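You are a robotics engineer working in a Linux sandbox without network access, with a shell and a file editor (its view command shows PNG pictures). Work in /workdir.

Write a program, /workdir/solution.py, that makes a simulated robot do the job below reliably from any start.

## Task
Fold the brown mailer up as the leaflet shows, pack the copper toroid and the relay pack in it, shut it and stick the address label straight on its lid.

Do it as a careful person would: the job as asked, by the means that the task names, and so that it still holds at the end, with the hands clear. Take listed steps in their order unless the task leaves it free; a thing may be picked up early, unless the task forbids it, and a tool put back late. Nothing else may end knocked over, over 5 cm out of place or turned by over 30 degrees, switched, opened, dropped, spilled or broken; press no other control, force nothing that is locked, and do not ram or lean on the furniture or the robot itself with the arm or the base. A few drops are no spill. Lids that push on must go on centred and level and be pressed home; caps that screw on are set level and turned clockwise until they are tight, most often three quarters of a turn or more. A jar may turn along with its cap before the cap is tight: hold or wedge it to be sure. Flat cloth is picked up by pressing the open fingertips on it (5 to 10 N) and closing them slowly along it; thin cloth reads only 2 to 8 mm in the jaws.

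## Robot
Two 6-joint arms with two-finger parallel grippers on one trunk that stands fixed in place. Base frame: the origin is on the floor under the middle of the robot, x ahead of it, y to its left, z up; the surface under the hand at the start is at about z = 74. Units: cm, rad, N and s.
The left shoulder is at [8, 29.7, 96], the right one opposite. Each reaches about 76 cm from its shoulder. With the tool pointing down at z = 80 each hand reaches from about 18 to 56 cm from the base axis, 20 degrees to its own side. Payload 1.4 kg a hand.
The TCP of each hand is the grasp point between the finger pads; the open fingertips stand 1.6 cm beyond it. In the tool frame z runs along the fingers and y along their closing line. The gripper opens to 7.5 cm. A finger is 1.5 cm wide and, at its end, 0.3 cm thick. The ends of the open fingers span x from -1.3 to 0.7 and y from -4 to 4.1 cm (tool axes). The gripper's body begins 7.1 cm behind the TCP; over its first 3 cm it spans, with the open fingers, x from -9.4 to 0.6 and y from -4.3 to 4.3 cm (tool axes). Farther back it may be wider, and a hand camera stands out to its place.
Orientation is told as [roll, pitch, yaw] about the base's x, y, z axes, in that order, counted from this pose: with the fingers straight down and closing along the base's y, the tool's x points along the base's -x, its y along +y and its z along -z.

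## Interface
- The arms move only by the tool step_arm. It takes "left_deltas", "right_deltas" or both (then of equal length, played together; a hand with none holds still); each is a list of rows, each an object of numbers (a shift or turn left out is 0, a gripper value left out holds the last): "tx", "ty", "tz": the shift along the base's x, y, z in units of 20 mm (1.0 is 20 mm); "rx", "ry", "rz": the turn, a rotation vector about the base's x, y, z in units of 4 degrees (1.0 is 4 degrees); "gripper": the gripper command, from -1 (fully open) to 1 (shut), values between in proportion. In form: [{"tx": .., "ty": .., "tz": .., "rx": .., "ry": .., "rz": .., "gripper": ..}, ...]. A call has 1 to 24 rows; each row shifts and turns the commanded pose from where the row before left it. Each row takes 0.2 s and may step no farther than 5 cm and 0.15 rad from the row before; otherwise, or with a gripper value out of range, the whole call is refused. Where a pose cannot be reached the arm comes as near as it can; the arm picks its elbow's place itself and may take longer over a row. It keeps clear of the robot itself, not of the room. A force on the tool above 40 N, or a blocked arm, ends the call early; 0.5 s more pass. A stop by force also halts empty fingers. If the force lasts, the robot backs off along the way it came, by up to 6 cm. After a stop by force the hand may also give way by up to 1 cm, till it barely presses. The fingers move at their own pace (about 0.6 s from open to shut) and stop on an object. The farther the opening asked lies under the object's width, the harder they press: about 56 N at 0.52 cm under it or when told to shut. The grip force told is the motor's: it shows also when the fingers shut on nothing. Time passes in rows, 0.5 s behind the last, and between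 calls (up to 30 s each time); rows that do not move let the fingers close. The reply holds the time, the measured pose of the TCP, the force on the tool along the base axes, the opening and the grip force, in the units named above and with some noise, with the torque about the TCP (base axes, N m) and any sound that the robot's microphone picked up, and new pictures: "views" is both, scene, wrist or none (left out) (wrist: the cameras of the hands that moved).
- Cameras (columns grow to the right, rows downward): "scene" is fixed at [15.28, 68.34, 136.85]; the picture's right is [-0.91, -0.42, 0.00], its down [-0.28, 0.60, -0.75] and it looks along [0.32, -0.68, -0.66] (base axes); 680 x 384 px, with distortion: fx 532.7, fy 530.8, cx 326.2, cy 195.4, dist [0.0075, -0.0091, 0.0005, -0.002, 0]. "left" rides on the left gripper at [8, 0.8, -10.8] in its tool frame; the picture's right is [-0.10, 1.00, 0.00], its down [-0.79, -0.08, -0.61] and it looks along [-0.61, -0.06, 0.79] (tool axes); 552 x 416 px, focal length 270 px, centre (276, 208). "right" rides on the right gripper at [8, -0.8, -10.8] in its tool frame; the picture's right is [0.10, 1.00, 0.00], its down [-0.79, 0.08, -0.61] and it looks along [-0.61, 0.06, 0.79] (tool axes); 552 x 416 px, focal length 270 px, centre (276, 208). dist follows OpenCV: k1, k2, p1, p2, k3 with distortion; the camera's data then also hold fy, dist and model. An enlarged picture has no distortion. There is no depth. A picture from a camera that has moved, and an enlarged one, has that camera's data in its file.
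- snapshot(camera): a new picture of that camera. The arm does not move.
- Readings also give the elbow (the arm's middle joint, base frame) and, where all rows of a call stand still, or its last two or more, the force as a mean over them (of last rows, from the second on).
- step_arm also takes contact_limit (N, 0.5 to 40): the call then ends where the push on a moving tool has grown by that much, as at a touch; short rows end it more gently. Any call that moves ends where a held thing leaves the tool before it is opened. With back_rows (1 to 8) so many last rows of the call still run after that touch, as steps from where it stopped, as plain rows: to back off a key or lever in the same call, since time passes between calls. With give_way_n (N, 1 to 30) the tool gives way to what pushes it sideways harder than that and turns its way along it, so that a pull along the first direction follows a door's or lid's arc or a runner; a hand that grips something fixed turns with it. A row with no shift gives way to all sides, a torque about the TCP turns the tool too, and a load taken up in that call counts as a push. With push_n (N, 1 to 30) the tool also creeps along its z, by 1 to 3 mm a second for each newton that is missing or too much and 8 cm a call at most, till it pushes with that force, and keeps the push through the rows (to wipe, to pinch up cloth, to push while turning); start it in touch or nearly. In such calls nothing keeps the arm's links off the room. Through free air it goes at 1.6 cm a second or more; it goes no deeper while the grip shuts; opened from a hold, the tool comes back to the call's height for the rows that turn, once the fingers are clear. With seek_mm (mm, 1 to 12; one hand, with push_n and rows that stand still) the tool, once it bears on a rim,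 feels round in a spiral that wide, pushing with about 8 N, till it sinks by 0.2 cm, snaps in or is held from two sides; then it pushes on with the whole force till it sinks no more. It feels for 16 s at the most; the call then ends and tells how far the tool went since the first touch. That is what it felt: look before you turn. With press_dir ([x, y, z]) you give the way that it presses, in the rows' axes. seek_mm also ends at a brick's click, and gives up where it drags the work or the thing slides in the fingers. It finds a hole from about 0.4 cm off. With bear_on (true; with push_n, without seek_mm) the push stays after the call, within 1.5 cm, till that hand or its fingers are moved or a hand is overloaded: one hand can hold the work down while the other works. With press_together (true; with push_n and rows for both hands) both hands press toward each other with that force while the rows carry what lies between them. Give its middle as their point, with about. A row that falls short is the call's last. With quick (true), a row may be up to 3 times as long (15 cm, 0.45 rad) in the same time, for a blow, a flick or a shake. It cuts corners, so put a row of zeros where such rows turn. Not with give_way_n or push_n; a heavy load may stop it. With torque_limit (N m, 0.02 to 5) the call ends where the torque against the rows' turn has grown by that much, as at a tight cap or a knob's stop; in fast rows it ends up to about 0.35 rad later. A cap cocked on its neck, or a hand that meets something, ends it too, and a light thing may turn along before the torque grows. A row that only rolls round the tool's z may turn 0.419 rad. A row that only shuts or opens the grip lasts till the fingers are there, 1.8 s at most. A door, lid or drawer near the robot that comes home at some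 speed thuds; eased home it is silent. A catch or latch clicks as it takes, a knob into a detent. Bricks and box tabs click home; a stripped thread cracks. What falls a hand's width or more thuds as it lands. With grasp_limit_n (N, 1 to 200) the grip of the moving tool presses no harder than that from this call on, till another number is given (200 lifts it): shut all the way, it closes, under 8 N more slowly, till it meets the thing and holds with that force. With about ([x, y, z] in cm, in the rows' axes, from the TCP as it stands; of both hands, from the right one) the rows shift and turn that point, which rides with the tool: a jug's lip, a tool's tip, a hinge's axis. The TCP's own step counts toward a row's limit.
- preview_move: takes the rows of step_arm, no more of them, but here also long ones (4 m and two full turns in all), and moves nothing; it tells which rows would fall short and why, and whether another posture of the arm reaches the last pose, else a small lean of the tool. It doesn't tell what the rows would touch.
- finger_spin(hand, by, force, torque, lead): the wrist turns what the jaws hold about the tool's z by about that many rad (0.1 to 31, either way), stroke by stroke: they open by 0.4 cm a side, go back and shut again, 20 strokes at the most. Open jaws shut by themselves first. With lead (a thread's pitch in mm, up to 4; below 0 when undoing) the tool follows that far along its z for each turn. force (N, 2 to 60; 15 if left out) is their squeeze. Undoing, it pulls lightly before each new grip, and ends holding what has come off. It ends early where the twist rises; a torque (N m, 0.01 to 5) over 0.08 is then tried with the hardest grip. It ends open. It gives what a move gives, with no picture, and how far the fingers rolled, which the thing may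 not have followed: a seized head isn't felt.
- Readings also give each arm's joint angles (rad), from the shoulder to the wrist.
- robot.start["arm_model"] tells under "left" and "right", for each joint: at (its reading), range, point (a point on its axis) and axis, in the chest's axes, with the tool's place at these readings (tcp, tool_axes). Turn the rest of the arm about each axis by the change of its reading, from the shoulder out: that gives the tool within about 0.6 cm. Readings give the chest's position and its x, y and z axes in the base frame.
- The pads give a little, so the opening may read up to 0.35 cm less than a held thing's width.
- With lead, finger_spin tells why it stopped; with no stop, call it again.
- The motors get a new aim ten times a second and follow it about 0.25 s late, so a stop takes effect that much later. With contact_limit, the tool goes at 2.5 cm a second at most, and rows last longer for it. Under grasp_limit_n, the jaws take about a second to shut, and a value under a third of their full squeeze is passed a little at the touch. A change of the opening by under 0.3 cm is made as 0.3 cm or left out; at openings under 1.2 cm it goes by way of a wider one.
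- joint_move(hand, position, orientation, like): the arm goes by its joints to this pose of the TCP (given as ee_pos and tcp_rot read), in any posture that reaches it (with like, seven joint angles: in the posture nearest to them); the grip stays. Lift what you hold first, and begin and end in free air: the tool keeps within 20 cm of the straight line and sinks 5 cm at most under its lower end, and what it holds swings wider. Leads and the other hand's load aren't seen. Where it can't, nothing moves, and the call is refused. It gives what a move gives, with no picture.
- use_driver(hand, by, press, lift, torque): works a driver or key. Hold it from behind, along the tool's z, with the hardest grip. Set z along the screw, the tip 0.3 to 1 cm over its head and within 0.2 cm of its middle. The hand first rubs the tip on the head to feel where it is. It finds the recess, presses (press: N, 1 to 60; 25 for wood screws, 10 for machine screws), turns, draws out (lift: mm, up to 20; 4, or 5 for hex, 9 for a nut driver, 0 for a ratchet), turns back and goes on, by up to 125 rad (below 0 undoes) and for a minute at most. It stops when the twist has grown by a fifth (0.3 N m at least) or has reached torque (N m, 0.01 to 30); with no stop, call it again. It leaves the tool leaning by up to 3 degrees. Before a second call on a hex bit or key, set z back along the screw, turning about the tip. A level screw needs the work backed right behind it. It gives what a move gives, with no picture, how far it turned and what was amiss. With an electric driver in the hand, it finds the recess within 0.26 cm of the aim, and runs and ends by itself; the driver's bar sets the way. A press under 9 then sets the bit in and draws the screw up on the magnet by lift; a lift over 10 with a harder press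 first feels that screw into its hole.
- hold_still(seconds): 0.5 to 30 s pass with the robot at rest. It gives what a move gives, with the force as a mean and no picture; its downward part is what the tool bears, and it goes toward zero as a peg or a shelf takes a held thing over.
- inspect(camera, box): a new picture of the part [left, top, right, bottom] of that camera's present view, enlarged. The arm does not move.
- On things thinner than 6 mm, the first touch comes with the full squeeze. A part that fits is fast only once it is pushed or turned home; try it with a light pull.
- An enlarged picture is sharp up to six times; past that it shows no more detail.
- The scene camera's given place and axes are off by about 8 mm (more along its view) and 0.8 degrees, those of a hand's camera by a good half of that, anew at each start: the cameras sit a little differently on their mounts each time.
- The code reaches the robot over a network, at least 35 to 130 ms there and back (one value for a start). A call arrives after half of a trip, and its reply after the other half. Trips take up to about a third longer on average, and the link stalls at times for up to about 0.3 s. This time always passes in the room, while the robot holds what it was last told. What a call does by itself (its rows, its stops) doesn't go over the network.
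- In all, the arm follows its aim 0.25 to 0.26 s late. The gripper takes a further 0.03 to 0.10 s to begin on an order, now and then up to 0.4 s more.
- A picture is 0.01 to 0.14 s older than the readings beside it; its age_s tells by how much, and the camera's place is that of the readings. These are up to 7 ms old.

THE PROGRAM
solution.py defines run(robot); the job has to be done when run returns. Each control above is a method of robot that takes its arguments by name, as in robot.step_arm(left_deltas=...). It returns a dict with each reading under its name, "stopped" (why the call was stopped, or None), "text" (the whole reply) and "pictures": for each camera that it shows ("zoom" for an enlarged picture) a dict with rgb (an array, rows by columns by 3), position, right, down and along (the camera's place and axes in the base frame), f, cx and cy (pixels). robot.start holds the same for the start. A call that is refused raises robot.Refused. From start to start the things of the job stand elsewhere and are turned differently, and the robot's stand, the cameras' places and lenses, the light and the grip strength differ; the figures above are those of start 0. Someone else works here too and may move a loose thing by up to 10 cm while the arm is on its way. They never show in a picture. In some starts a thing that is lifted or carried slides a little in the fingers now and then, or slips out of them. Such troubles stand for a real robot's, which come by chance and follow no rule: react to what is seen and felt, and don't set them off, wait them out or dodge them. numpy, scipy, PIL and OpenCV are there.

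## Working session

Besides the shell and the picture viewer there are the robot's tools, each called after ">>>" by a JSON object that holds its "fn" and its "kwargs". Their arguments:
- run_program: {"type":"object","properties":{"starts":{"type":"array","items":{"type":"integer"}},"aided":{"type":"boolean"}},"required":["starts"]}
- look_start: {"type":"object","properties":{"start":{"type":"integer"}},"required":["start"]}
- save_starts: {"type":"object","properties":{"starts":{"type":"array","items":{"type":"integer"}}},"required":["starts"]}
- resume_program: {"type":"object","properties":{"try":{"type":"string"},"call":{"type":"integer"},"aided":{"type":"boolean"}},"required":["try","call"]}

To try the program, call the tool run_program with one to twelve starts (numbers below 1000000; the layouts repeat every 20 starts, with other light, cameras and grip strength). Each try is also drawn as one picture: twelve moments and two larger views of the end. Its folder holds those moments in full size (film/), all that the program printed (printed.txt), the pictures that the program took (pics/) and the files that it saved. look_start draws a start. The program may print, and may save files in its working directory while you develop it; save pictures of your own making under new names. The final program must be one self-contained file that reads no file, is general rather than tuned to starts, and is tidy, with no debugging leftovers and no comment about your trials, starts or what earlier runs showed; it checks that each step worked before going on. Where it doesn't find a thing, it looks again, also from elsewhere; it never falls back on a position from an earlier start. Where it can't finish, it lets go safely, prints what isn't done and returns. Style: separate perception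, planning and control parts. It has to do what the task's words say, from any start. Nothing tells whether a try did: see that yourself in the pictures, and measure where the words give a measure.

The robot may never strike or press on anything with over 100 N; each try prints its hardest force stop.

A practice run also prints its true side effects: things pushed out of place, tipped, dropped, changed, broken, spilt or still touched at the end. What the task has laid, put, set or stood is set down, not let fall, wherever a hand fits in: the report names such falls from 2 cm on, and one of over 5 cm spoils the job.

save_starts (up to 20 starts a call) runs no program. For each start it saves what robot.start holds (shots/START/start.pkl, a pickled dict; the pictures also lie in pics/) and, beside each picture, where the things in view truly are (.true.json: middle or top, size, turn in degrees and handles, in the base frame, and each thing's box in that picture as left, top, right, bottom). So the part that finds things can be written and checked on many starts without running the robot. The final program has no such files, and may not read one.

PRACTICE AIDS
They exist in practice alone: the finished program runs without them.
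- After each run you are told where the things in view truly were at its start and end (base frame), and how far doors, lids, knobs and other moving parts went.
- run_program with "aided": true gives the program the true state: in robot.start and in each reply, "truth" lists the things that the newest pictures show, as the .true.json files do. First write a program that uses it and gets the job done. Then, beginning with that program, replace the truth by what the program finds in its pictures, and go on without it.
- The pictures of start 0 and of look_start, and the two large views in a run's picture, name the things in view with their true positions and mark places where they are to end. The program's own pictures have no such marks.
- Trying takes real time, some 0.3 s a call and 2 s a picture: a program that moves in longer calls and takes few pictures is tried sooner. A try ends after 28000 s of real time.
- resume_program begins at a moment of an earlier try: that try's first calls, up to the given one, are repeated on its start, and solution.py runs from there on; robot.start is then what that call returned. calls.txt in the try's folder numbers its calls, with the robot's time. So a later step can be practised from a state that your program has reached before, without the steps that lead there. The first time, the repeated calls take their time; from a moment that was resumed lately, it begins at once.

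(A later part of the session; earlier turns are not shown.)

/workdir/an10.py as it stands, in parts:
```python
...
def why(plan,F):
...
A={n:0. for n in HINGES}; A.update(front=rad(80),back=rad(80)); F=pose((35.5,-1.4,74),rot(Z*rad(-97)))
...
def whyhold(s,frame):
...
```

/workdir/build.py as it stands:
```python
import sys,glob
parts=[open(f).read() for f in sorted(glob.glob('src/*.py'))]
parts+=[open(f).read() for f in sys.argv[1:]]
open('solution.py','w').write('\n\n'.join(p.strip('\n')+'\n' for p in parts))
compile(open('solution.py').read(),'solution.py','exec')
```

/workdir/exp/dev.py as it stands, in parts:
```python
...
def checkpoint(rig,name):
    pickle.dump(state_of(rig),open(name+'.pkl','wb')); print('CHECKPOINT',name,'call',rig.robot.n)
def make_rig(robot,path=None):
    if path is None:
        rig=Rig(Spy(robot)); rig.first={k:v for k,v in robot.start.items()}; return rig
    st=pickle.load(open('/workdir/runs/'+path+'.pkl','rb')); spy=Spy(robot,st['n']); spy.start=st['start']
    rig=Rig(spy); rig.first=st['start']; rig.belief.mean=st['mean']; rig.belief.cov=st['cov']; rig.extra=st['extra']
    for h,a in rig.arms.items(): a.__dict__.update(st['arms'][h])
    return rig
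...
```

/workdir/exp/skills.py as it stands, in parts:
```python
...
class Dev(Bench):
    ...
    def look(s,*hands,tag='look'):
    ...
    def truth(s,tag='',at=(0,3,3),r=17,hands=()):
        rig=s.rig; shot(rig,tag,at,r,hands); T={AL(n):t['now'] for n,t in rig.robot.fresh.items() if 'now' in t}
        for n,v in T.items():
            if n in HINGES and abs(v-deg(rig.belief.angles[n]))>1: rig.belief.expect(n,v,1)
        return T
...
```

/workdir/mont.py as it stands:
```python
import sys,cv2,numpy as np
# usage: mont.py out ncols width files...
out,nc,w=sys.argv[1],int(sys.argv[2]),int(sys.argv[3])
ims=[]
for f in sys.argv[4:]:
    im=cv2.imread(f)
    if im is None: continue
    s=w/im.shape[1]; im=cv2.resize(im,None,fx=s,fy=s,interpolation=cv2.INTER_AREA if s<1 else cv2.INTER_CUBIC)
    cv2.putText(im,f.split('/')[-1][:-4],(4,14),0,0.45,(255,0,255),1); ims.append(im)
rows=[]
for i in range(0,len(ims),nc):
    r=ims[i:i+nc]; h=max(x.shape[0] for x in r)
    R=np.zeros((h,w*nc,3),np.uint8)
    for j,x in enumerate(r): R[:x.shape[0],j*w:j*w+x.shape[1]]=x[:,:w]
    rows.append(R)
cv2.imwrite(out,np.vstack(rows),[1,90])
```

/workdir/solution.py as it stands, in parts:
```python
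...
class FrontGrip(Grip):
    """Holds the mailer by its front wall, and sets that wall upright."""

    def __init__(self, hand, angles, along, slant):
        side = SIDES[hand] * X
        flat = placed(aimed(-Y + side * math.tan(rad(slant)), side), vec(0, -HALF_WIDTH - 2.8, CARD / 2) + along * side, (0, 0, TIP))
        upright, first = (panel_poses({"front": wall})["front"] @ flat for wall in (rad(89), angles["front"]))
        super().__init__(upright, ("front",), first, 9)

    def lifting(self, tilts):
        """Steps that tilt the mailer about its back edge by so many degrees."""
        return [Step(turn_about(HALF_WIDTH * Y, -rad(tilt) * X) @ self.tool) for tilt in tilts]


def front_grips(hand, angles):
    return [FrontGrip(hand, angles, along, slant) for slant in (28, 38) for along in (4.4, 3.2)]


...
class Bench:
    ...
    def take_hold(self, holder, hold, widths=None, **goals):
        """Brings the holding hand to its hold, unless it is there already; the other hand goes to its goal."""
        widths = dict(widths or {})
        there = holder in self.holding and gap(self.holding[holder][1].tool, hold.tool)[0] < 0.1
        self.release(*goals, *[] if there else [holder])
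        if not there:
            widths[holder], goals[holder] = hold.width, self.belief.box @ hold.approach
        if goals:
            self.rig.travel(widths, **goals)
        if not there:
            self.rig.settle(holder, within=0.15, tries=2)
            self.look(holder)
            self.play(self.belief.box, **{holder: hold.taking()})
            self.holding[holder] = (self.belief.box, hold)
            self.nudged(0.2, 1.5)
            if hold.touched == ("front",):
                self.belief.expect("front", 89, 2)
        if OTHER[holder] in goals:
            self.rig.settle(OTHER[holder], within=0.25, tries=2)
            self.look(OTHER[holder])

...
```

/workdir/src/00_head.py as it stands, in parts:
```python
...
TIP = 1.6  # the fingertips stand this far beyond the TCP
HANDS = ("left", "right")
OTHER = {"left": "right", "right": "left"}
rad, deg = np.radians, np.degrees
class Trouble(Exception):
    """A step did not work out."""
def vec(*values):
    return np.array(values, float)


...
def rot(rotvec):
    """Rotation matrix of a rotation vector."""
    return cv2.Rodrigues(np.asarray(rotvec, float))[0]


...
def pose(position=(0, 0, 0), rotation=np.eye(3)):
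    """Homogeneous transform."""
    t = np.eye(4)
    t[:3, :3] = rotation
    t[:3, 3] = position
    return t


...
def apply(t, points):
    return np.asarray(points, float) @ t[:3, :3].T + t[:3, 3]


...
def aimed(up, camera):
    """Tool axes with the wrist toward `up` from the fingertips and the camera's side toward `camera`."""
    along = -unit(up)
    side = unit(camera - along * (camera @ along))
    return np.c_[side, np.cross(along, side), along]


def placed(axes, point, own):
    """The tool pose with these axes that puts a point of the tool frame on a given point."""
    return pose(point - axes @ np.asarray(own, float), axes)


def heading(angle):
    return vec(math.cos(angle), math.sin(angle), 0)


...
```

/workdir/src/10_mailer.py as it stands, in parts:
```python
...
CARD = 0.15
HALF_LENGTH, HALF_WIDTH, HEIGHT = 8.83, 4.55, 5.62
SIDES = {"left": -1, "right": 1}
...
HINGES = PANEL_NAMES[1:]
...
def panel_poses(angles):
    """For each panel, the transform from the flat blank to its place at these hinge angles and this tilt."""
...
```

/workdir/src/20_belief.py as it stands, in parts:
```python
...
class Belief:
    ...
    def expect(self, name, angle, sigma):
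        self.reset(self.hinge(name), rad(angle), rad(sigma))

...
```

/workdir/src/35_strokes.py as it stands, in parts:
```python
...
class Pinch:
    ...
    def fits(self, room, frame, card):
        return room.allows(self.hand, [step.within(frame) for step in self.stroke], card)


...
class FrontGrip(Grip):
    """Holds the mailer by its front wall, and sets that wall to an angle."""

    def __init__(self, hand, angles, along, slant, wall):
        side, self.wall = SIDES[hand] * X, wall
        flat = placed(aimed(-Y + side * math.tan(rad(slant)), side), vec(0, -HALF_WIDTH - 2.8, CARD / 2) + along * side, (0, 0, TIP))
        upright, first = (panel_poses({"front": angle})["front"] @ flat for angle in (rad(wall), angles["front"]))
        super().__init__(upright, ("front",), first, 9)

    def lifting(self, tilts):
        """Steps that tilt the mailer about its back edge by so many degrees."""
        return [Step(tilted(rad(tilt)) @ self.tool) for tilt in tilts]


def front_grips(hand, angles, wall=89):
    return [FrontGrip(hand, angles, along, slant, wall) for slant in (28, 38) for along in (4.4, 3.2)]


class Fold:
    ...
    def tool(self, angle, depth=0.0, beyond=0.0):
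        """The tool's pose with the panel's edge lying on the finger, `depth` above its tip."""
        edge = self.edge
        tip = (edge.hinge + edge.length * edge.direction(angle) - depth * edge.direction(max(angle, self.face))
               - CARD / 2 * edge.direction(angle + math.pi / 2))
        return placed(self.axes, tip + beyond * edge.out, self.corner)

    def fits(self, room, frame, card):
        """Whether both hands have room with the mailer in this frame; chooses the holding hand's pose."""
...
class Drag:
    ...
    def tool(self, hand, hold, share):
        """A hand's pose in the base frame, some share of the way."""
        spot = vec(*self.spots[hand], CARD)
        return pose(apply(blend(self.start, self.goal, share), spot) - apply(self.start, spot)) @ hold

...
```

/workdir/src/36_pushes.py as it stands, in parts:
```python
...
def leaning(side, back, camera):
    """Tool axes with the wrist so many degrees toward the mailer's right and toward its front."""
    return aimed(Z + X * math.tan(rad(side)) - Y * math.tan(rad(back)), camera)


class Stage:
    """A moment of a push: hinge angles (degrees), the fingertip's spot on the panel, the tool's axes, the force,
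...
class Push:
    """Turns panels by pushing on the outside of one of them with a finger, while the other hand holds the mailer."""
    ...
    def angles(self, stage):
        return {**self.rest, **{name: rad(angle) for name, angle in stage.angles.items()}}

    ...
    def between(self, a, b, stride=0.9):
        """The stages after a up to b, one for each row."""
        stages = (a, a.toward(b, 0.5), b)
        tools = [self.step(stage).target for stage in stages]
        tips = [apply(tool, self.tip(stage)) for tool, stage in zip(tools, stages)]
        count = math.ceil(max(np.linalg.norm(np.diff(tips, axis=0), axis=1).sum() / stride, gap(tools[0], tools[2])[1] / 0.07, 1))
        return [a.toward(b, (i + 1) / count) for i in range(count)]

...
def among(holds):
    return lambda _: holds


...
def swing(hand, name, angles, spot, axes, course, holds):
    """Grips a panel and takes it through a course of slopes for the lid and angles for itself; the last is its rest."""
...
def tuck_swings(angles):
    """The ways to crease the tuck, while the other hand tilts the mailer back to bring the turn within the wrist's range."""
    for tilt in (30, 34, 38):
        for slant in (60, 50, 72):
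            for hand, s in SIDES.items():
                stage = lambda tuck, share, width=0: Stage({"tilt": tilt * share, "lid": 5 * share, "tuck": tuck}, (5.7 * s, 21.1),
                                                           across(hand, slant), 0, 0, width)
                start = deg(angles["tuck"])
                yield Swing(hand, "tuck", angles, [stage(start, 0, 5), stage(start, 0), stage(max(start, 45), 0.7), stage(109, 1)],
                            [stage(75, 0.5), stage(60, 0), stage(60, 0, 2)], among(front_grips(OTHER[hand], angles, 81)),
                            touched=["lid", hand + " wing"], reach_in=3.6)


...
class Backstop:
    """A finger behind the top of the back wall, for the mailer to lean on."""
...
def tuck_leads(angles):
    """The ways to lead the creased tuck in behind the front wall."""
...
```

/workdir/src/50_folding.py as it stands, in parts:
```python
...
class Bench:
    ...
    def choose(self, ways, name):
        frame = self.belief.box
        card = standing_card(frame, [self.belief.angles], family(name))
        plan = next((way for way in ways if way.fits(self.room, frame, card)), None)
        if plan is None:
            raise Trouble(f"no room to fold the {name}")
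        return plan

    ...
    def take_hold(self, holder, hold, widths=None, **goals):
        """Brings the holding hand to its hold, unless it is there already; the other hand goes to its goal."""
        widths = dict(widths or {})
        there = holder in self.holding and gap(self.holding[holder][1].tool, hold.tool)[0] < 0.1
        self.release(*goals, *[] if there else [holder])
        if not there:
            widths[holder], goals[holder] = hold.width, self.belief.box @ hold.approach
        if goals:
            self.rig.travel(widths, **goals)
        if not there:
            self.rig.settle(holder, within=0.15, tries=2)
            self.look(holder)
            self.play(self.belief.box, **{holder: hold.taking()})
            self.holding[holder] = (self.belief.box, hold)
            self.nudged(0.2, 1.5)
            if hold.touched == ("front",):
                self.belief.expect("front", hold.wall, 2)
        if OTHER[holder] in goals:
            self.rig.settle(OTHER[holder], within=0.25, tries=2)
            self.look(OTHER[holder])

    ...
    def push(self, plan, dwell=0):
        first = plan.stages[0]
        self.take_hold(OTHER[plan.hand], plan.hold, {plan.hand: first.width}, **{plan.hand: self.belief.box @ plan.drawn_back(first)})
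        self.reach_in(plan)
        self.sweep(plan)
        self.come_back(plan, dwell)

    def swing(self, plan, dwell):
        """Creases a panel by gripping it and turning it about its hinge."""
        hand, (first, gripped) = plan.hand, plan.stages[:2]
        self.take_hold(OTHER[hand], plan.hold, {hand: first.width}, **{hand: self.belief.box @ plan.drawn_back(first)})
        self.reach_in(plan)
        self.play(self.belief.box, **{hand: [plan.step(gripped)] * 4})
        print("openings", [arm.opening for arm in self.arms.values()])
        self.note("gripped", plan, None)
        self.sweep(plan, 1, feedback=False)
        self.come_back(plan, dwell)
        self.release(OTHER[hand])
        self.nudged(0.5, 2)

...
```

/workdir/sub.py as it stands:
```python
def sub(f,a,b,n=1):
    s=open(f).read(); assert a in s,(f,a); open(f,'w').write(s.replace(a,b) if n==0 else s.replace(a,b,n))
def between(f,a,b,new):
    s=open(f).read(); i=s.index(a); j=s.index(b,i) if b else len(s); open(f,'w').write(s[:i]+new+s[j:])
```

```bash
cd /workdir && python3 - <<'E'
from sub import *
between('src/36_pushes.py','def tuck_leads',None,'''def tuck_leads(angles):
    """The ways to lead the creased tuck in behind the front wall."""
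    lid, tuck = deg(angles["lid"]), deg(angles["tuck"])
    for lean, back, turn in ((45, 35, 45), (52, 28, 45), (52, 28, 0)):
        for hand, s in SIDES.items():
            def stage(state, force, off=0.0):
                axes = leaning(s * lean, np.interp(sum(state), [90, 150], [5, back]), s * heading(rad(-s * turn)))
                return Stage(dict(zip(("lid", "tuck"), state)), (0, 21.7), axes, force, off)
            stages = [stage((lid, tuck), 0, 1.5), stage((lid + 2, tuck + 12), 1.2), stage((lid + 6, 92), 2.8),
                      stage((max(lid + 10, 24), 106), 4), stage((46, 110), 4.5), stage((58, 110), 4.5), stage((70, 106), 4)]
            stops = [Backstop(leaning(-s * side, behind, -Y), 0) for behind in (-8, -3) for side in (45, 54, 60)]
            yield Push(hand, "tuck", angles, stages, [stage((70, 100), 0, 1)], among(stops), touched=["front", "lid"])
''')
E
cat > an21.py <<'E'
from an10 import *
for n in HINGES: A[n]=rad(89.5)
A.update(lid=rad(2),tuck=rad(60),front=rad(83))
for x,y,yaw in ((38.4,-2.7,-96),(37,0,-90),(40,2,-84)):
    F=pose((x,y,74),rot(Z*rad(yaw))); B=dict(A); print(x,y,yaw)
    for p in tuck_leads(B):
        why(p,F)
        if p.hold: print('      ',apply(p.hold.tool,[0,0,TIP]),-p.hold.tool[:3,2])
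        else: whyhold(p,F)
E
python3 an21.py
cat > exp/e59.py <<'E'
def run(robot):
    rig=make_rig(robot,'096_start14/left_wing'); b=Dev(rig); A=lambda:rig.belief.angles
    b.swing(b.choose(tuck_swings(A()),'tuck'),25); b.look(*HANDS); b.truth('tuck'); checkpoint(rig,'tuck')
    b.push(b.choose(tuck_leads(A()),'tuck')); b.truth('led'); checkpoint(rig,'led')
E
python3 build.py exp/dev.py exp/skills.py exp/e59.py
```

```text
38.4 -2.7 -96
left margin 30.0 lee 3.3 cmd 3.3 [6.7, 6.0, 5.3, 5.0, 4.6, 4.3, 4.0, 3.8, 3.6, 3.4, 3.2, 3.0, 2.9] ('lid', 63) fits True
       [-0.2  5.3  4.6] [0.7 0.1 0.7]
right margin 21.0 lee 0.3 cmd 0.3 [6.7, 6.0, 5.3, 5.0, 4.6, 4.3, 4.0, 3.8, 3.6, 3.4, 3.2, 3.0, 2.9] ('lid', 60) fits False
     hold q [25. 63. 65. 41. 46. 21.] lee [3.7 1.8] (0.9, 'left wing', 67) arm 5.5
     hold q [23. 62. 72. 31. 37. 23.] lee [5.1 3.5] (1.0, 'left wing', 46) arm 6.6
     hold q [22. 62. 76. 22. 32. 25.] lee [4.7 4.5] (0.7, 'left wing', 46) arm 6.9
     hold q [25. 58. 73. 33. 47. 25.] lee [5.3 3.7] (0.6, 'left wing', 62) arm 5.1
     hold q [23. 59. 79. 23. 39. 26.] lee [6. 5.] (0.6, 'left wing', 61) arm 6.4
     hold q [22. 60. 82. 15. 33. 28.] lee [4.9 5.7] (0.4, 'left wing', 46) arm 6.8
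left margin 32.0 lee 4.0 cmd 4.0 [5.8, 5.1, 4.3, 4.0, 3.5, 3.1, 2.8, 2.5, 2.3, 2.1, 2.1, 2.1, 2.1] ('lid', 63) fits True
       [-0.2  5.3  4.6] [0.7 0.1 0.7]
right margin 21.0 lee 0.8 cmd 0.8 [5.8, 5.1, 4.3, 4.0, 3.5, 3.1, 2.8, 2.5, 2.3, 2.1, 2.1, 2.1, 2.1] ('lid', 60) fits True
       [-0.2  5.3  4.2] [-0.7  0.1  0.7]
left margin 25.0 lee 5.0 cmd 5.0 [6.1, 5.9, 5.5, 5.7, 5.3, 5.0, 4.8, 4.5, 4.2, 4.0, 3.8, 3.6, 3.4] ('left wing', 46) fits True
       [-0.2  5.3  4.6] [0.7 0.1 0.7]
right margin 16.0 lee 3.1 cmd 3.1 [6.1, 5.9, 5.5, 5.7, 5.3, 5.0, 4.8, 4.5, 4.2, 4.0, 3.8, 3.6, 3.4] ('right wing', 22) fits True
       [-0.2  5.3  4.2] [-0.7  0.1  0.7]
37 0 -90
left margin 23.0 lee 0.3 cmd 0.3 [6.7, 6.0, 5.3, 5.0, 4.6, 4.3, 4.0, 3.8, 3.6, 3.4, 3.2, 3.0, 2.9] ('lid', 63) fits False
     hold q [23. 53. 84. 29. 47. 26.] lee [7.4 6. ] (0.6, 'right wing', 67) arm 5.2
     hold q [21. 53. 90. 18. 38. 28.] lee [6.1 7.2] (1.1, 'right wing', 22) arm 6.3
     hold q [19. 53. 94.  9. 33. 30.] lee [5.2 6.2] (0.8, 'right wing', 22) arm 6.6
     hold q [23. 50. 90. 22. 48. 29.] lee [7.8 7.4] (0.6, 'right wing', 67) arm 4.8
     hold q [21. 50. 95. 11. 40. 31.] lee [6.4 7.5] (0.7, 'right wing', 61) arm 6.0
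     hold q [19. 52. 98.  3. 34. 33.] lee [5.4 6.4] (0.5, 'right wing', 62) arm 6.5
right margin 23.0 lee 0.3 cmd 0.3 [6.7, 6.0, 5.3, 5.0, 4.6, 4.3, 4.0, 3.8, 3.6, 3.4, 3.2, 3.0, 2.9] ('lid', 60) fits False
     hold q [22. 53. 84. 29. 46. 25.] lee [7.  6.1] (0.9, 'left wing', 67) arm 5.5
     hold q [20. 53. 90. 18. 38. 27.] lee [5.7 7.2] (1.0, 'left wing', 46) arm 6.6
     hold q [19. 54. 94.  9. 33. 29.] lee [4.7 6.1] (0.7, 'left wing', 46) arm 6.8
     hold q [22. 50. 91. 21. 48. 29.] lee [7.4 7.5] (0.6, 'left wing', 62) arm 5.1
     hold q [20. 51. 95. 11. 40. 30.] lee [6.  7.5] (0.6, 'left wing', 61) arm 6.4
     hold q [19. 52. 98.  2. 34. 33.] lee [4.9 6.4] (0.4, 'left wing', 46) arm 6.8
left margin 23.0 lee 0.9 cmd 0.9 [5.8, 5.1, 4.3, 4.0, 3.5, 3.1, 2.8, 2.5, 2.3, 2.1, 2.1, 2.1, 2.1] ('lid', 63) fits True
       [-0.2  5.3  4.6] [0.7 0.1 0.7]
right margin 23.0 lee 0.9 cmd 0.9 [5.8, 5.1, 4.3, 4.0, 3.5, 3.1, 2.8, 2.5, 2.3, 2.1, 2.1, 2.1, 2.1] ('lid', 60) fits True
       [-0.2  5.3  4.2] [-0.7  0.1  0.7]
left margin 18.0 lee 3.5 cmd 3.5 [6.1, 5.9, 5.5, 5.7, 5.3, 5.0, 4.8, 4.5, 4.2, 4.0, 3.8, 3.6, 3.4] ('left wing', 46) fits True
       [-0.2  5.3  4.6] [0.7 0.1 0.7]
right margin 18.0 lee 3.5 cmd 3.5 [6.1, 5.9, 5.5, 5.7, 5.3, 5.0, 4.8, 4.5, 4.2, 4.0, 3.8, 3.6, 3.4] ('right wing', 22) fits True
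       [-0.2  5.3  4.2] [-0.7  0.1  0.7]
40 2 -84
left margin 25.0 lee 1.9 cmd 1.9 [6.7, 6.0, 5.3, 5.0, 4.6, 4.3, 4.0, 3.8, 3.6, 3.4, 3.2, 3.0, 2.9] ('lid', 63) fits True
       [-0.2  5.3  4.6] [0.8 0.1 0.6]
right margin 27.0 lee 4.9 cmd 4.9 [6.7, 6.0, 5.3, 5.0, 4.6, 4.3, 4.0, 3.8, 3.6, 3.4, 3.2, 3.0, 2.9] ('lid', 60) fits True
       [-0.2  5.3  4.2] [-0.7  0.1  0.7]
left margin 25.0 lee 2.4 cmd 2.4 [5.8, 5.1, 4.3, 4.0, 3.5, 3.1, 2.8, 2.5, 2.3, 2.1, 2.1, 2.1, 2.1] ('lid', 63) fits True
       [-0.2  5.3  4.6] [0.8 0.1 0.6]
right margin 33.0 lee 5.6 cmd 5.6 [5.8, 5.1, 4.3, 4.0, 3.5, 3.1, 2.8, 2.5, 2.3, 2.1, 2.1, 2.1, 2.1] ('lid', 60) fits True
       [-0.2  5.3  4.2] [-0.7  0.1  0.7]
left margin 19.0 lee 3.9 cmd 3.9 [6.1, 5.9, 5.5, 5.7, 5.3, 5.0, 4.8, 4.5, 4.2, 4.0, 3.8, 3.6, 3.4] ('left wing', 46) fits True
       [-0.2  5.3  4.6] [0.8 0.1 0.6]
right margin 27.0 lee 5.4 cmd 5.4 [6.1, 5.9, 5.5, 5.7, 5.3, 5.0, 4.8, 4.5, 4.2, 4.0, 3.8, 3.6, 3.4] ('right wing', 22) fits True
       [-0.2  5.3  4.2] [-0.7  0.1  0.7]
```

>>> {"fn": "resume_program", "kwargs": {"try": "096_start14", "call": 375, "aided": true}}

```text
start 14: the program ran to its end; ended at 730 s after 54 calls; force stops 0; side effects: none; picture: runs/097_start14/film.png
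truly, at the start (base frame, cm): brown mailer middle [38.2, 2.4, 74.1], turned -85.0 degrees; copper toroid middle [48.5, 26.3, 74.8], turned 20.0 degrees; brown mailer inside top [38.6, 2.4, 74.3], turned -85.0 degrees; relay pack middle [32.5, 27.2, 74.8], turned -124.0 degrees; address label middle [57.9, -29.0, 81.6], turned -109.0 degrees; brown mailer left wall top middle [36.9, 17.1, 74.1], turned to -0.0 degrees (shut 90.0, open 0.0); brown mailer left inner wall middle [36.7, 20.1, 74.1], turned to -0.0 degrees (shut 90.0, open 0.0); brown mailer left outer wall middle [37.2, 14.0, 74.1], turned to -0.0 degrees (shut 90.0, open 0.0); brown mailer right front ear middle [32.0, -8.7, 74.1], turned to -0.0 degrees (shut 90.0, open 0.0); brown mailer left front ear middle [30.2, 12.1, 74.1], turned to -0.0 degrees (shut 90.0, open 0.0); brown mailer front wall middle [31.0, 1.7, 74.1], turned to 0.0 degrees (shut 90.0, open 0.0); brown mailer left back ear middle [44.5, 13.4, 74.1], turned to 0.0 degrees (shut 90.0, open 0.0); brown mailer right outer wall middle [39.3, -9.2, 74.1], turned to -0.0 degrees (shut 90.0, open 0.0); brown mailer right wall top middle [39.5, -12.4, 74.1], turned to -0.0 degrees (shut 90.0, open 0.0); brown mailer right inner wall middle [39.8, -15.4, 74.1], turned to -0.0 degrees (shut 90.0, open 0.0); brown mailer left lid wing middle [51.8, 13.3, 74.1], turned to 0.0 degrees (shut 90.0, open 0.0)
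truly, at the end (base frame, cm): brown mailer middle [25.9, -3.4, 74.1], turned -53.0 degrees; copper toroid middle [48.5, 26.3, 74.8], turned 20.0 degrees; relay pack middle [32.5, 27.2, 74.8], turned -124.0 degrees; address label middle [57.9, -29.0, 81.6], turned -109.0 degrees; brown mailer lid middle [29.3, -0.9, 84.1], turned to 2.2 degrees (shut 90.0, open 0.0); brown mailer tuck flap middle [28.9, -1.1, 90.9], turned to 1.0 degrees (shut 90.0, open 0.0); brown mailer back wall middle [29.5, -0.7, 77.0], turned to 90.9 degrees (shut 90.0, open 0.0); brown mailer left lid wing middle [23.0, 4.1, 84.0], turned to 88.5 degrees (shut 90.0, open 0.0); brown mailer right lid wing middle [32.4, -8.3, 84.0], turned to 86.2 degrees (shut 90.0, open 0.0); brown mailer left wall top middle [20.8, 3.4, 79.8], turned to 82.0 degrees (shut 90.0, open 0.0); brown mailer right back ear middle [33.0, -8.7, 76.8], turned to 89.4 degrees (shut 90.0, open 0.0); brown mailer left inner wall middle [21.0, 3.1, 77.1], turned to 97.1 degrees (shut 90.0, open 0.0); brown mailer right wall top middle [31.0, -10.2, 79.8], turned to 80.4 degrees (shut 90.0, open 0.0); brown mailer left outer wall middle [20.6, 3.7, 77.0], turned to 89.5 degrees (shut 90.0, open 0.0); brown mailer right inner wall middle [30.8, -9.9, 77.1], turned to 98.8 degrees (shut 90.0, open 0.0); brown mailer front wall middle [22.2, -6.1, 76.9], turned to 89.4 degrees (shut 90.0, open 0.0)
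truly, parts that move: brown mailer left wall top turns from 90 (shut) to 0 (open) degrees: -0 at the start, -0 to 98.2 on the way, 82 at the end; brown mailer left inner wall turns from 90 (shut) to 0 (open) degrees: -0 at the start, -0.1 to 109.9 on the way, 97.1 at the end; brown mailer left outer wall turns from 90 (shut) to 0 (open) degrees: -0 at the start, -0 to 90.5 on the way, 89.5 at the end; brown mailer right front ear turns from 90 (shut) to 0 (open) degrees: -0 at the start, -0 to 89.4 on the way, 89.4 at the end; brown mailer left front ear turns from 90 (shut) to 0 (open) degrees: -0 at the start, -0 to 90.3 on the way, 89.4 at the end; brown mailer front wall turns from 90 (shut) to 0 (open) degrees: 0 at the start, 0 to 91 on the way, 89.4 at the end; brown mailer left back ear turns from 90 (shut) to 0 (open) degrees: 0 at the start, 0 to 99.6 on the way, 89.4 at the end; brown mailer right outer wall turns from 90 (shut) to 0 (open) degrees: -0 at the start, -0 to 89.6 on the way, 89.6 at the end
1 look n 34 box 38.15 -2.77 -96.6 true [38.4, -2.7, 74.1] -96.0 0 back=89/88 front=89/88 lg=88/89 rbe=89/89 rfe=89/89 ri=98/98 ro=89/88 rt=80/80 rg=88/88 t 646.3
   CHEAT box [38.15 -2.77] -96.6
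2 look n 7 box 39.00 -3.09 -97.6 true [39.1, -3.1, 74.9] -97.0 10 back=89/88 front=89/89 lfe=89/89 lg=88/89 rbe=89/89 ri=98/98 ro=89/88 rt=80/80 rg=88/88 t 652.0
openings [0.0, 0.26]
3 gripped [39.1, -3.1, 74.9] -97.0 10 bw=89 fw=89 llw=88 lwt=82 rbe=89 riw=98 rlw=88 row=89 rwt=80
   at [24, 4, 45] lag [-0.07 -0.77 -0.17] more [0. 0. 0.] {'tuck': 3, 'lid': 2, 'back': 90}
   at [34, 5, 109] lag [ 0.73 -1.8  -4.78] more [0. 0. 0.] {'tuck': 6, 'back': 90, 'lid': 3}
4 pushed [37.0, -3.5, 76.7] -95.0 31 bw=90 fw=89 lfe=89 liw=97 llw=88 lid=3 riw=98 rlw=86 row=89 rwt=80 tf=6
5 look n 116 box 38.27 -3.37 -99.3 true [38.5, -3.3, 74.1] -99.0 0 back=90/90 front=89/88 lt=82/82 lg=88/89 rfe=89/89 ri=98/98 ro=89/88 rt=80/80 rg=86/86 tuck=1/1 t 694.9
6 tuck [38.5, -3.3, 74.1] -99.0 0 bw=90 fw=89 llw=88 lwt=82 rfe=89 riw=98 rlw=86 row=89 rwt=80 tf=1
CHECKPOINT tuck call 398
7 look n 35 box 38.29 -3.35 -99.3 true [38.5, -3.3, 74.1] -99.0 0 back=90/90 lbe=89/89 li=97/97 lt=82/82 lg=88/88 ri=98/98 ro=89/89 rt=80/80 rg=86/86 tuck=1/1 t 704.3
8 look n 38 box 38.40 -3.28 -99.4 true [38.5, -3.3, 74.1] -99.0 0 back=90/90 front=89/89 lbe=89/89 lg=88/88 rbe=89/89 ri=98/98 ro=89/89 rt=80/80 rg=86/87 tuck=1/0 t 706.6
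   at [3, 13] lag [-0.25  0.18 -0.28] more [-0.6   0.99  0.35] {'tuck': 1, 'back': 91, 'lid': 2}
   at [7, 92] lag [-0.22  0.05  0.53] more [ 0.16 -0.32  3.26] {'tuck': 1, 'lid': 2, 'back': 91}
   at [24, 106] lag [1.91 2.55 3.33] more [ 0.58 -0.68  3.  ] {'lid': 2, 'back': 91, 'tuck': 1}
   at [46, 110] lag [0.07 0.21 0.21] more [ 0.75 -3.15  0.81] {'lid': 2, 'tuck': 1, 'back': 91}
   at [58, 110] lag [0.32 0.28 0.5 ] more [ 0.64 -3.92  0.37] {'lid': 2, 'back': 91, 'tuck': 1}
   at [70, 106] lag [-0.34 -0.39 -0.53] more [ 0.23 -4.39 -0.26] {'lid': 2, 'back': 91, 'tuck': 1}
9 pushed [26.3, -3.3, 74.2] -56.0 0 bw=91 fw=89 llw=88 lid=2 rbe=89 rfe=89 riw=98 rlw=86 row=89 rwt=80 tf=1
10 led [25.9, -3.4, 74.1] -53.0 0 bw=90 lbe=89 liw=97 llw=88 low=89 lwt=82 lid=2 rbe=89 rlw=86 rwt=80 tf=1
CHECKPOINT led call 429
```

```bash
cd /workdir && ls runs/097_start14/s0*; python3 mont.py v/a.jpg 2 700 runs/097_start14/s03_gripped.png runs/097_start14/s04_pushed.png runs/097_start14/s02_look_left.png runs/097_start14/s01_look_right.png; head -20 runs/097_start14/log.txt
```

```text
runs/097_start14/s01_look_right.png
runs/097_start14/s02_look_left.png
runs/097_start14/s03_gripped.png
runs/097_start14/s04_pushed.png
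runs/097_start14/s05_look_left.png
runs/097_start14/s05_look_right.png
runs/097_start14/s06_tuck.png
runs/097_start14/s07_look_right.png
runs/097_start14/s08_look_left.png
runs/097_start14/s09_pushed.png
376 640.8 l24r24 [38.63, 25.48, 94.0] w4.99 f[-7.5, 0.8, -3.3] | [36.94, -25.96, 94.53] w5.02 f[0.2, -2.0, -4.4]
377 645.3 l19r19 [44.38, 5.97, 93.57] w4.99 f[0.7, 0.7, 2.5] | [32.44, -8.77, 82.83] w5.02 f[1.5, -1.2, 2.2]
378 646.3 r2 [44.36, 5.96, 93.55] w4.99 f[0.8, 0.5, 2.5] | [32.25, -9.04, 82.86] w5.02 f[5.7, 3.3, -3.4]
380 651.0 r15 [44.31, 5.94, 93.44] w4.99 f[1.6, 1.1, 2.8] | [32.65, -6.86, 78.7] w0.26 f[4.8, 2.2, 6.1]
381 652.0 l2 [44.48, 6.26, 93.28] w4.99 f[-11.9, -0.8, -2.1] | [32.65, -6.87, 78.7] w0.26 f[4.7, 1.9, 6.2]
383 654.2 l7 [45.12, 2.5, 91.62] w4.99 f[2.2, 1.4, 2.5] | [32.63, -6.87, 78.7] w0.26 f[4.6, 1.8, 6.2]
384 655.8 l5 [45.01, 2.47, 91.38] w0.00 f[1.3, 0.5, 3.2] | [32.62, -6.87, 78.69] w0.26 f[4.2, 1.2, 5.8]
386 658.3 l8r8 [49.53, 1.82, 90.77] w0.00 f[9.0, -0.9, -1.7] | [33.85, -7.42, 81.98] w0.26 f[-9.3, -2.3, -0.8]
388 662.1 l15r15 [50.77, 2.6, 92.12] w0.00 f[0.4, 3.4, 8.9] | [34.75, -7.72, 83.13] w0.26 f[-11.8, -2.0, -0.2]
390 687.8 hold_still [50.79, 2.48, 92.01] w0.00 f[0.5, 1.7, 5.8] | [34.79, -7.79, 83.24] w0.26 f[-8.1, -2.5, 0.7]
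392 690.5 l9r9 [43.71, 2.69, 94.91] w1.97 f[4.4, 1.2, 0.9] | [32.76, -7.15, 78.9] w0.26 f[4.7, -0.3, 0.0]
393 692.1 l5 [41.07, 6.38, 91.65] w2.00 f[4.0, -3.0, -4.0] | [32.58, -6.89, 78.91] w0.26 f[3.2, 1.8, -0.7]
394 693.5 r4 [41.05, 6.39, 91.62] w2.00 f[4.5, -3.2, -3.9] | [32.73, -6.49, 79.11] w4.99 f[-1.7, -2.0, -2.0]
395 694.9 r4 [41.04, 6.39, 91.61] w2.00 f[4.0, -2.4, -3.9] | [31.18, -9.07, 83.2] w4.99 f[3.7, 4.3, -1.2]
399 701.5 l24r24 [45.65, -0.72, 100.82] w0.00 f[-9.0, 3.1, -4.6] | [45.97, -5.14, 98.14] w0.00 f[2.6, 0.5, 2.9]
400 703.3 l6r6 [45.49, -0.88, 95.95] w0.00 f[-11.0, 4.0, -2.8] | [45.1, -5.09, 82.92] w0.00 f[-0.1, -1.2, 1.4]
401 704.3 r2 [45.48, -0.9, 95.95] w0.00 f[-6.8, 3.5, -1.6] | [45.09, -5.41, 83.03] w0.00 f[7.7, 2.7, -2.9]
403 706.6 r7 [45.48, -0.91, 95.95] w0.00 f[-7.7, 3.1, -2.0] | [43.86, -5.04, 80.39] w0.00 f[8.1, -0.2, -3.3]
405 708.8 l7 [45.35, -4.23, 92.6] w0.00 f[-3.4, 2.6, 2.3] | [43.85, -5.04, 80.39] w0.00 f[6.4, -0.5, -2.5]
406 710.4 l5 [41.8, -3.75, 92.28] w0.00 f[11.8, -4.5, 0.9] | [43.84, -5.03, 80.4] w0.00 f[5.8, -0.8, -3.0]
```

View /workdir/v/a.jpg

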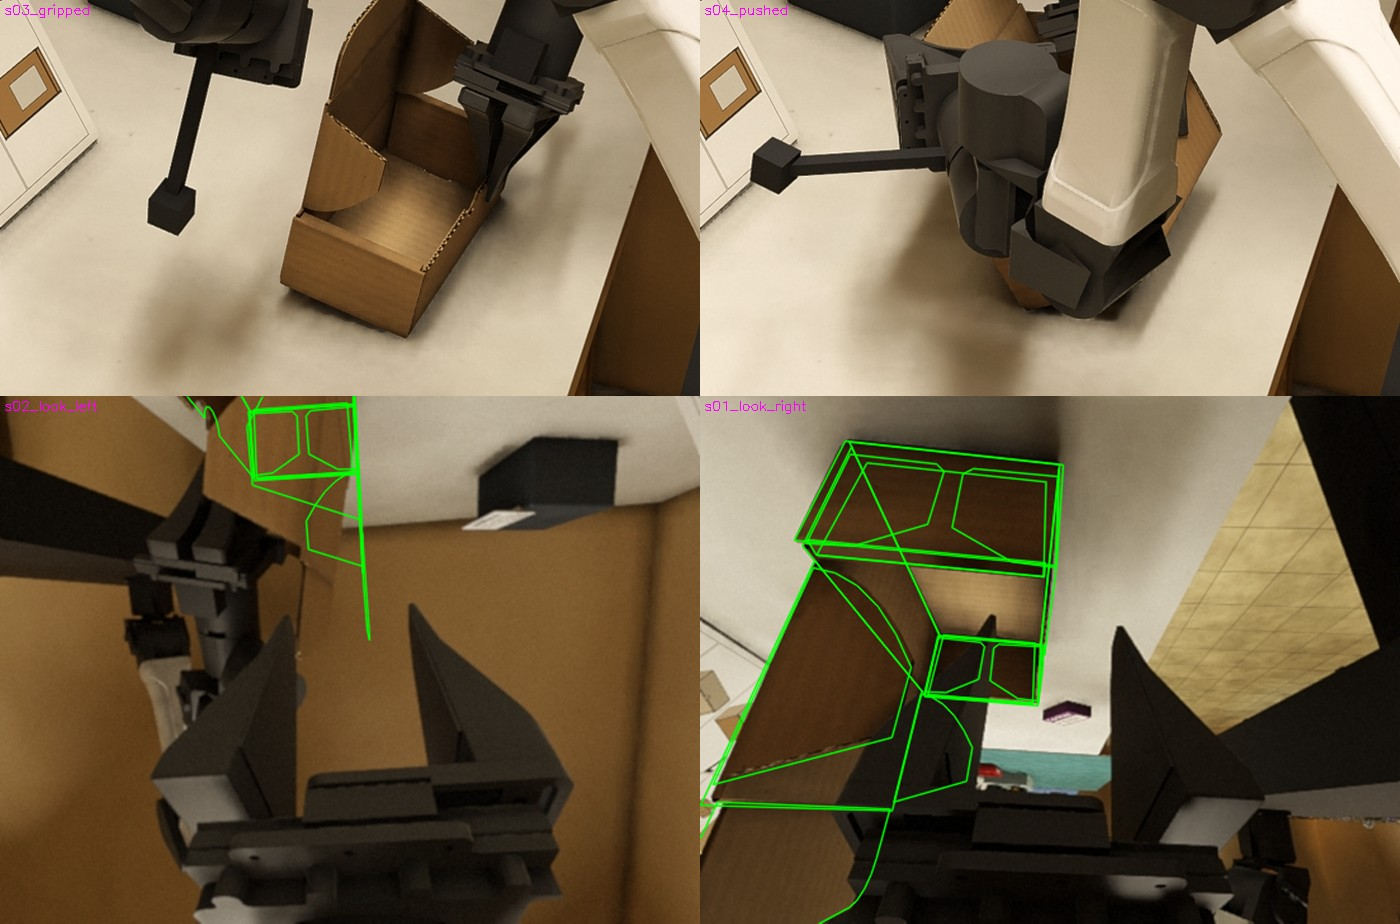

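```bash
cd /workdir && python3 - <<'E'
from sub import *
sub('src/35_strokes.py','''and sets that wall to an angle."""

    def __init__(self, hand, angles, along, slant, wall):
        side, self.wall = SIDES[hand] * X, wall''','''and sets that wall upright."""

    def __init__(self, hand, angles, along, slant):
        side = SIDES[hand] * X''')
sub('src/35_strokes.py','''(panel_poses({"front": angle})["front"] @ flat for angle in (rad(wall), angles["front"]))''','''(panel_poses({"front": wall})["front"] @ flat for wall in (rad(89), angles["front"]))''')
sub('src/35_strokes.py','''def front_grips(hand, angles, wall=89):
    return [FrontGrip(hand, angles, along, slant, wall) for''','''def front_grips(hand, angles):
    return [FrontGrip(hand, angles, along, slant) for''')
sub('src/50_folding.py','self.belief.expect("front", hold.wall, 2)','self.belief.expect("front", 89, 2)')
sub('src/36_pushes.py','angles, 81)','angles)')
sub('src/36_pushes.py','"lid": 5 * share','"lid": -6 * share')
sub('src/36_pushes.py','for tilt in (30, 34, 38):','for tilt in (20, 24, 28, 32):')
sub('src/50_folding.py','''        print("openings", [arm.opening for arm in self.arms.values()])
''','''        print("openings", [arm.opening for arm in self.arms.values()])
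        if self.arms[hand].opening < 0.1:
            raise Trouble(f"the fingers missed the {plan.panel}")
''')
E
cat > an21.py <<'E'
from an10 import *
for n in HINGES: A[n]=rad(89.5)
A.update(lid=0,tuck=0)
for x,y,yaw in ((38.4,-2.7,-96),(37,0,-90),(40,2,-84)):
    F=pose((x,y,74),rot(Z*rad(yaw))); B=dict(A); print(x,y,yaw)
    for p in list(tuck_swings(B)):
        if p.fits(room,F,None): print(p.hand,p.stages[-1].angles,-p.stages[0].axes[:,2],apply(p.hold.tool,[0,0,TIP])); break
    else: why(p,F); whyhold(p,F)
E
python3 an21.py; python3 build.py exp/dev.py exp/skills.py exp/e59.py
```

```text
38.4 -2.7 -96
right margin 7.0 lee 1.5 cmd 1.5 [7.1, 7.1, 7.1, 7.1, 7.1, 6.3, 3.6] ('right outer', 51) fits False
     hold q [ 39.  31. 114.  18.  67. -54.] lee [ 8.8 12. ] (0.0, 'left wing', 46) arm 6.3
     hold q [ 41.  32. 112.  18.  68. -52.] lee [ 8.8 12. ] (0.2, 'left wing', 63) arm 5.3
     hold q [ 35.  29. 121.   9.  58. -55.] lee [ 6.3 10.2] (0.0, 'left wing', 45) arm 7.9
     hold q [ 37.  30. 119.   8.  58. -53.] lee [ 6.3 10.2] (0.1, 'left wing', 46) arm 6.8
37 0 -90
right margin 11.0 lee 2.1 cmd 2.1 [7.1, 7.1, 7.1, 7.1, 7.1, 6.3, 3.6] ('right outer', 51) fits False
     hold q [ 39.  25. 124.  12.  69. -48.] lee [ 8.8 10.4] (0.0, 'left wing', 46) arm 6.3
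     hold q [ 40.  26. 122.  12.  70. -46.] lee [ 8.8 10.7] (0.2, 'left wing', 63) arm 5.3
     hold q [ 34.  24. 131.   1.  60. -49.] lee [6.3 8.8] (0.0, 'left wing', 45) arm 7.9
     hold q [ 36.  25. 129.   1.  61. -47.] lee [6.3 9. ] (0.1, 'left wing', 46) arm 6.8
40 2 -84
right margin 16.0 lee 3.3 cmd 3.3 [7.1, 7.1, 7.1, 7.1, 7.1, 6.3, 3.6] ('right outer', 51) fits False
     hold q [ 35.  26. 122.  12.  70. -46.] lee [ 8.8 10.7] (0.0, 'left wing', 46) arm 6.3
     hold q [ 36.  28. 120.  12.  70. -45.] lee [ 8.8 11. ] (0.2, 'left wing', 63) arm 5.3
     hold q [ 31.  25. 129.   0.  61. -47.] lee [6.3 9. ] (0.0, 'left wing', 45) arm 7.9
     hold q [ 32.  26. 128.   0.  62. -45.] lee [6.3 9.3] (0.1, 'left wing', 46) arm 6.8
```

```bash
cd /workdir && python3 - <<'E'
from sub import *
sub('src/35_strokes.py','''    def __init__(self, hand, angles, along, slant):
        side = SIDES[hand] * X
        flat = placed(aimed(-Y + side * math.tan(rad(slant)), side), vec(0, -HALF_WIDTH - 2.8, CARD / 2) + along * side, (0, 0, TIP))''','''    def __init__(self, hand, angles, along, slant, height=2.8):
        side = SIDES[hand] * X
        flat = placed(aimed(-Y + side * math.tan(rad(slant)), side), vec(0, -HALF_WIDTH - height, CARD / 2) + along * side, (0, 0, TIP))''')
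sub('src/36_pushes.py','''among(front_grips(OTHER[hand], angles)),
                            touched=["lid", hand''','''among(grips),
                            touched=["lid", hand''')
sub('src/36_pushes.py','''                start = deg(angles["tuck"])
''','''                start, grips = deg(angles["tuck"]), [FrontGrip(OTHER[hand], angles, 2.6, low, 3.7) for low in (59, 55)]
''')
sub('src/36_pushes.py','"lid": -6 * share','"lid": -4 * share')
E
python3 an21.py; python3 build.py exp/dev.py exp/skills.py exp/e59.py
```

```text
38.4 -2.7 -96
right margin 5.0 lee 1.0 cmd 1.0 [7.1, 7.1, 7.1, 7.1, 7.1, 6.3, 3.5] ('right outer', 51) fits False
     hold q [ 29.  32. 130. -15.  38. -51.] lee [1.5 4. ] (0.1, 'left wing', 44) arm 10.0
     hold q [ 31.  31. 128. -10.  42. -52.] lee [2.6 5.4] (0.0, 'left wing', 45) arm 9.2
37 0 -90
right margin 8.0 lee 1.6 cmd 1.6 [7.1, 7.1, 7.1, 7.1, 7.1, 6.3, 3.5] ('right outer', 51) fits False
     hold q [ 28.  27. 141. -27.  41. -44.] lee [1.5 4. ] (0.1, 'left wing', 44) arm 10.0
     hold q [ 30.  26. 139. -20.  45. -45.] lee [2.6 5.4] (0.0, 'left wing', 45) arm 9.2
40 2 -84
right margin 16.0 lee 3.3 cmd 3.3 [7.1, 7.1, 7.1, 7.1, 7.1, 6.3, 3.5] ('right outer', 51) fits False
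     hold q [ 25.  28. 140. -29.  43. -41.] lee [1.5 4. ] (0.1, 'left wing', 44) arm 10.0
     hold q [ 26.  27. 138. -22.  47. -43.] lee [2.6 5.4] (0.0, 'left wing', 45) arm 9.2
```

```bash
cd /workdir && python3 - <<'E'
from sub import *
sub('src/35_strokes.py','''slant, height=2.8):
        side = SIDES[hand] * X''','''slant, height=2.8, width=5.0):
        side, self.width = SIDES[hand] * X, width''')
sub('src/36_pushes.py','2.6, low, 3.7)','2.6, low, 3.7, 3.2)')
E
python3 an21.py; python3 build.py exp/dev.py exp/skills.py exp/e59.py
```

```text
38.4 -2.7 -96
left {'tilt': 24, 'lid': -4, 'tuck': 109} [-0.9  0.5  0. ] [ 2.6 -4.6  3.8]
37 0 -90
left {'tilt': 28, 'lid': -4, 'tuck': 109} [-1.   0.3  0. ] [ 2.6 -4.6  3.8]
40 2 -84
right {'tilt': 20, 'lid': -4, 'tuck': 109} [1.  0.3 0. ] [-2.6 -4.6  3.8]
```

>>> {"fn": "resume_program", "kwargs": {"try": "096_start14", "call": 375, "aided": true}}

```text
start 14: the program ran to its end; ended at 721 s after 50 calls; force stops 0; side effects: order back is still touched; picture: runs/098_start14/film.png
truly, at the start (base frame, cm): brown mailer middle [38.2, 2.4, 74.1], turned -85.0 degrees; copper toroid middle [48.5, 26.3, 74.8], turned 20.0 degrees; brown mailer inside top [38.6, 2.4, 74.3], turned -85.0 degrees; relay pack middle [32.5, 27.2, 74.8], turned -124.0 degrees; address label middle [57.9, -29.0, 81.6], turned -109.0 degrees; brown mailer left wall top middle [36.9, 17.1, 74.1], turned to -0.0 degrees (shut 90.0, open 0.0); brown mailer left inner wall middle [36.7, 20.1, 74.1], turned to -0.0 degrees (shut 90.0, open 0.0); brown mailer left outer wall middle [37.2, 14.0, 74.1], turned to -0.0 degrees (shut 90.0, open 0.0); brown mailer right front ear middle [32.0, -8.7, 74.1], turned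 to -0.0 degrees (shut 90.0, open 0.0); brown mailer left front ear middle [30.2, 12.1, 74.1], turned to -0.0 degrees (shut 90.0, open 0.0); brown mailer front wall middle [31.0, 1.7, 74.1], turned to 0.0 degrees (shut 90.0, open 0.0); brown mailer left back ear middle [44.5, 13.4, 74.1], turned to 0.0 degrees (shut 90.0, open 0.0); brown mailer right outer wall middle [39.3, -9.2, 74.1], turned to -0.0 degrees (shut 90.0, open 0.0); brown mailer right wall top middle [39.5, -12.4, 74.1], turned to -0.0 degrees (shut 90.0, open 0.0); brown mailer right inner wall middle [39.8, -15.4, 74.1], turned to -0.0 degrees (shut 90.0, open 0.0); brown mailer left lid wing middle [51.8, 13.3, 74.1], turned to 0.0 degrees (shut 90.0, open 0.0)
truly, at the end (base frame, cm): brown mailer middle [39.8, -3.4, 74.1], turned -97.0 degrees; copper toroid middle [48.5, 26.3, 74.8], turned 20.0 degrees; brown mailer inside top [40.2, -3.4, 74.3], turned -97.0 degrees; relay pack middle [32.5, 27.2, 74.8], turned -124.0 degrees; address label middle [57.9, -29.0, 81.6], turned -109.0 degrees; brown mailer back wall middle [44.2, -3.9, 77.0], turned to 90.7 degrees (shut 90.0, open 0.0); brown mailer lid middle [43.3, -3.8, 84.1], turned to 11.2 degrees (shut 90.0, open 0.0); brown mailer right back ear middle [41.3, -12.2, 76.8], turned to 89.4 degrees (shut 90.0, open 0.0); brown mailer right lid wing middle [40.4, -11.3, 83.6], turned to 87.9 degrees (shut 90.0, open 0.0); brown mailer right inner wall middle [38.8, -11.5, 77.1], turned to 98.4 degrees (shut 90.0, open 0.0); brown mailer right wall top middle [38.7, -11.9, 79.8], turned to 80.8 degrees (shut 90.0, open 0.0); brown mailer front wall middle [35.2, -2.9, 76.9], turned to 89.5 degrees (shut 90.0, open 0.0); brown mailer right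 outer wall middle [38.7, -12.2, 77.0], turned to 89.6 degrees (shut 90.0, open 0.0); brown mailer left back ear middle [43.3, 4.7, 76.8], turned to 89.4 degrees (shut 90.0, open 0.0); brown mailer left lid wing middle [42.3, 4.1, 83.6], turned to 88.7 degrees (shut 90.0, open 0.0); brown mailer tuck flap middle [40.0, -3.4, 88.8], turned to 66.4 degrees (shut 90.0, open 0.0)
truly, parts that move: brown mailer left wall top turns from 90 (shut) to 0 (open) degrees: -0 at the start, -0 to 82.1 on the way, 82.1 at the end; brown mailer left inner wall turns from 90 (shut) to 0 (open) degrees: -0 at the start, -0 to 97.1 on the way, 97.1 at the end; brown mailer left outer wall turns from 90 (shut) to 0 (open) degrees: -0 at the start, -0 to 89.5 on the way, 89.5 at the end; brown mailer right front ear turns from 90 (shut) to 0 (open) degrees: -0 at the start, -0 to 89.4 on the way, 89.4 at the end; brown mailer left front ear turns from 90 (shut) to 0 (open) degrees: -0 at the start, -0 to -0 on the way, -0 at the end; brown mailer front wall turns from 90 (shut) to 0 (open) degrees: 0 at the start, 0 to 89.6 on the way, 89.5 at the end; brown mailer left back ear turns from 90 (shut) to 0 (open) degrees: 0 at the start, 0 to 89.4 on the way, 89.4 at the end; brown mailer right outer wall turns from 90 (shut) to 0 (open) degrees: -0 at the start, -0 to 89.6 on the way, 89.6 at the end
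1 look n 5 box 38.20 -2.69 -97.1 true [38.4, -2.7, 74.1] -96.0 0 back=89/88 front=89/88 lt=82/82 lg=88/89 rbe=89/89 ri=98/98 ro=89/89 rt=80/80 rg=88/88 tuck=0/-1 t 642.0
   CHEAT box [38.2  -2.69] -97.1
2 look n 81 box 38.89 -2.88 -97.9 true [38.9, -2.9, 74.2] -97.0 1 back=89/88 front=89/89 li=97/97 lg=88/89 rbe=89/89 ri=98/98 ro=89/89 rt=80/80 rg=88/88 tuck=0/-1 t 647.5
openings [0.2, 0.26]
3 gripped [38.9, -2.9, 74.2] -97.0 0 bw=89 fw=89 liw=97 llw=88 lid=-3 rbe=89 riw=98 rlw=88 row=89 rwt=80 tf=0
   at [17, -3, 45] lag [-0.29  0.35 -0.15] more [0. 0. 0.] {'tuck': 39, 'lid': 0, 'back': 89}
   at [24, -4, 109] lag [-0.34  0.14 -0.78] more [0. 0. 0.] {'tuck': 102, 'lid': 1, 'back': 88}
4 pushed [40.5, -3.7, 75.9] -99.0 21 bw=88 fw=89 llw=88 low=89 lwt=82 lid=1 riw=98 rlw=88 row=89 rwt=80 tf=102
5 look n 87 box 38.85 -3.09 -98.2 true [39.0, -3.1, 74.1] -98.0 0 back=89/88 front=89/88 lt=82/82 lg=88/89 lid=-1/0 rfe=89/89 ri=98/98 ro=89/89 rt=80/80 rg=88/88 tuck=60/59 t 690.9
6 tuck [39.0, -3.1, 74.1] -98.0 0 bw=89 fw=89 llw=88 lwt=82 lid=-1 rfe=89 riw=98 rlw=88 row=89 rwt=80 tf=60
CHECKPOINT tuck call 397
7 look n 19 box 38.83 -3.15 -98.2 true [39.0, -3.1, 74.1] -98.0 0 back=89/88 lbe=89/89 lt=82/81 lg=88/89 lid=-1/0 rbe=89/89 ri=98/98 ro=89/89 rt=80/80 rg=88/88 tuck=60/59 t 701.0
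8 look n 82 box 38.83 -3.24 -98.0 true [39.0, -3.1, 74.1] -98.0 0 back=89/88 front=89/88 lbe=89/89 lg=88/89 lid=-1/0 rbe=89/89 ri=98/98 ro=89/90 rt=80/80 rg=88/89 tuck=60/61 t 703.2
   at [2, 72] lag [-0.13 -0.25  0.31] more [-0.16 -0.3   0.38] {'tuck': 61, 'back': 91, 'lid': 5}
   at [6, 92] lag [-0.13  0.33 -0.05] more [-0.62 -1.05 -0.01] {'tuck': 74, 'back': 91, 'lid': 14}
   at [24, 106] lag [0.41 1.35 1.38] more [-0.13 -0.12  0.67] {'tuck': 102, 'back': 91, 'lid': 29}
   at [46, 110] lag [0.46 0.27 0.5 ] more [ 0.45 -3.18 -0.66] {'back': 91, 'lid': 13, 'tuck': 79}
   at [58, 110] lag [ 0.16 -0.42  0.02] more [ 0.65 -3.69 -0.64] {'back': 91, 'lid': 11, 'tuck': 77}
   at [70, 106] lag [-0.16 -0.32 -0.14] more [ 0.45 -4.07 -0.81] {'back': 91, 'lid': 11, 'tuck': 79}
9 pushed [39.8, -3.4, 74.1] -97.0 0 bw=90 fw=89 liw=97 lwt=82 lid=11 rbe=89 riw=98 rlw=87 row=89 rwt=80 tf=79
10 led [39.8, -3.4, 74.1] -97.0 0 bw=90 fw=89 lbe=89 llw=88 lid=11 rbe=89 riw=98 rlw=87 row=89 rwt=80 tf=66
CHECKPOINT led call 425
```

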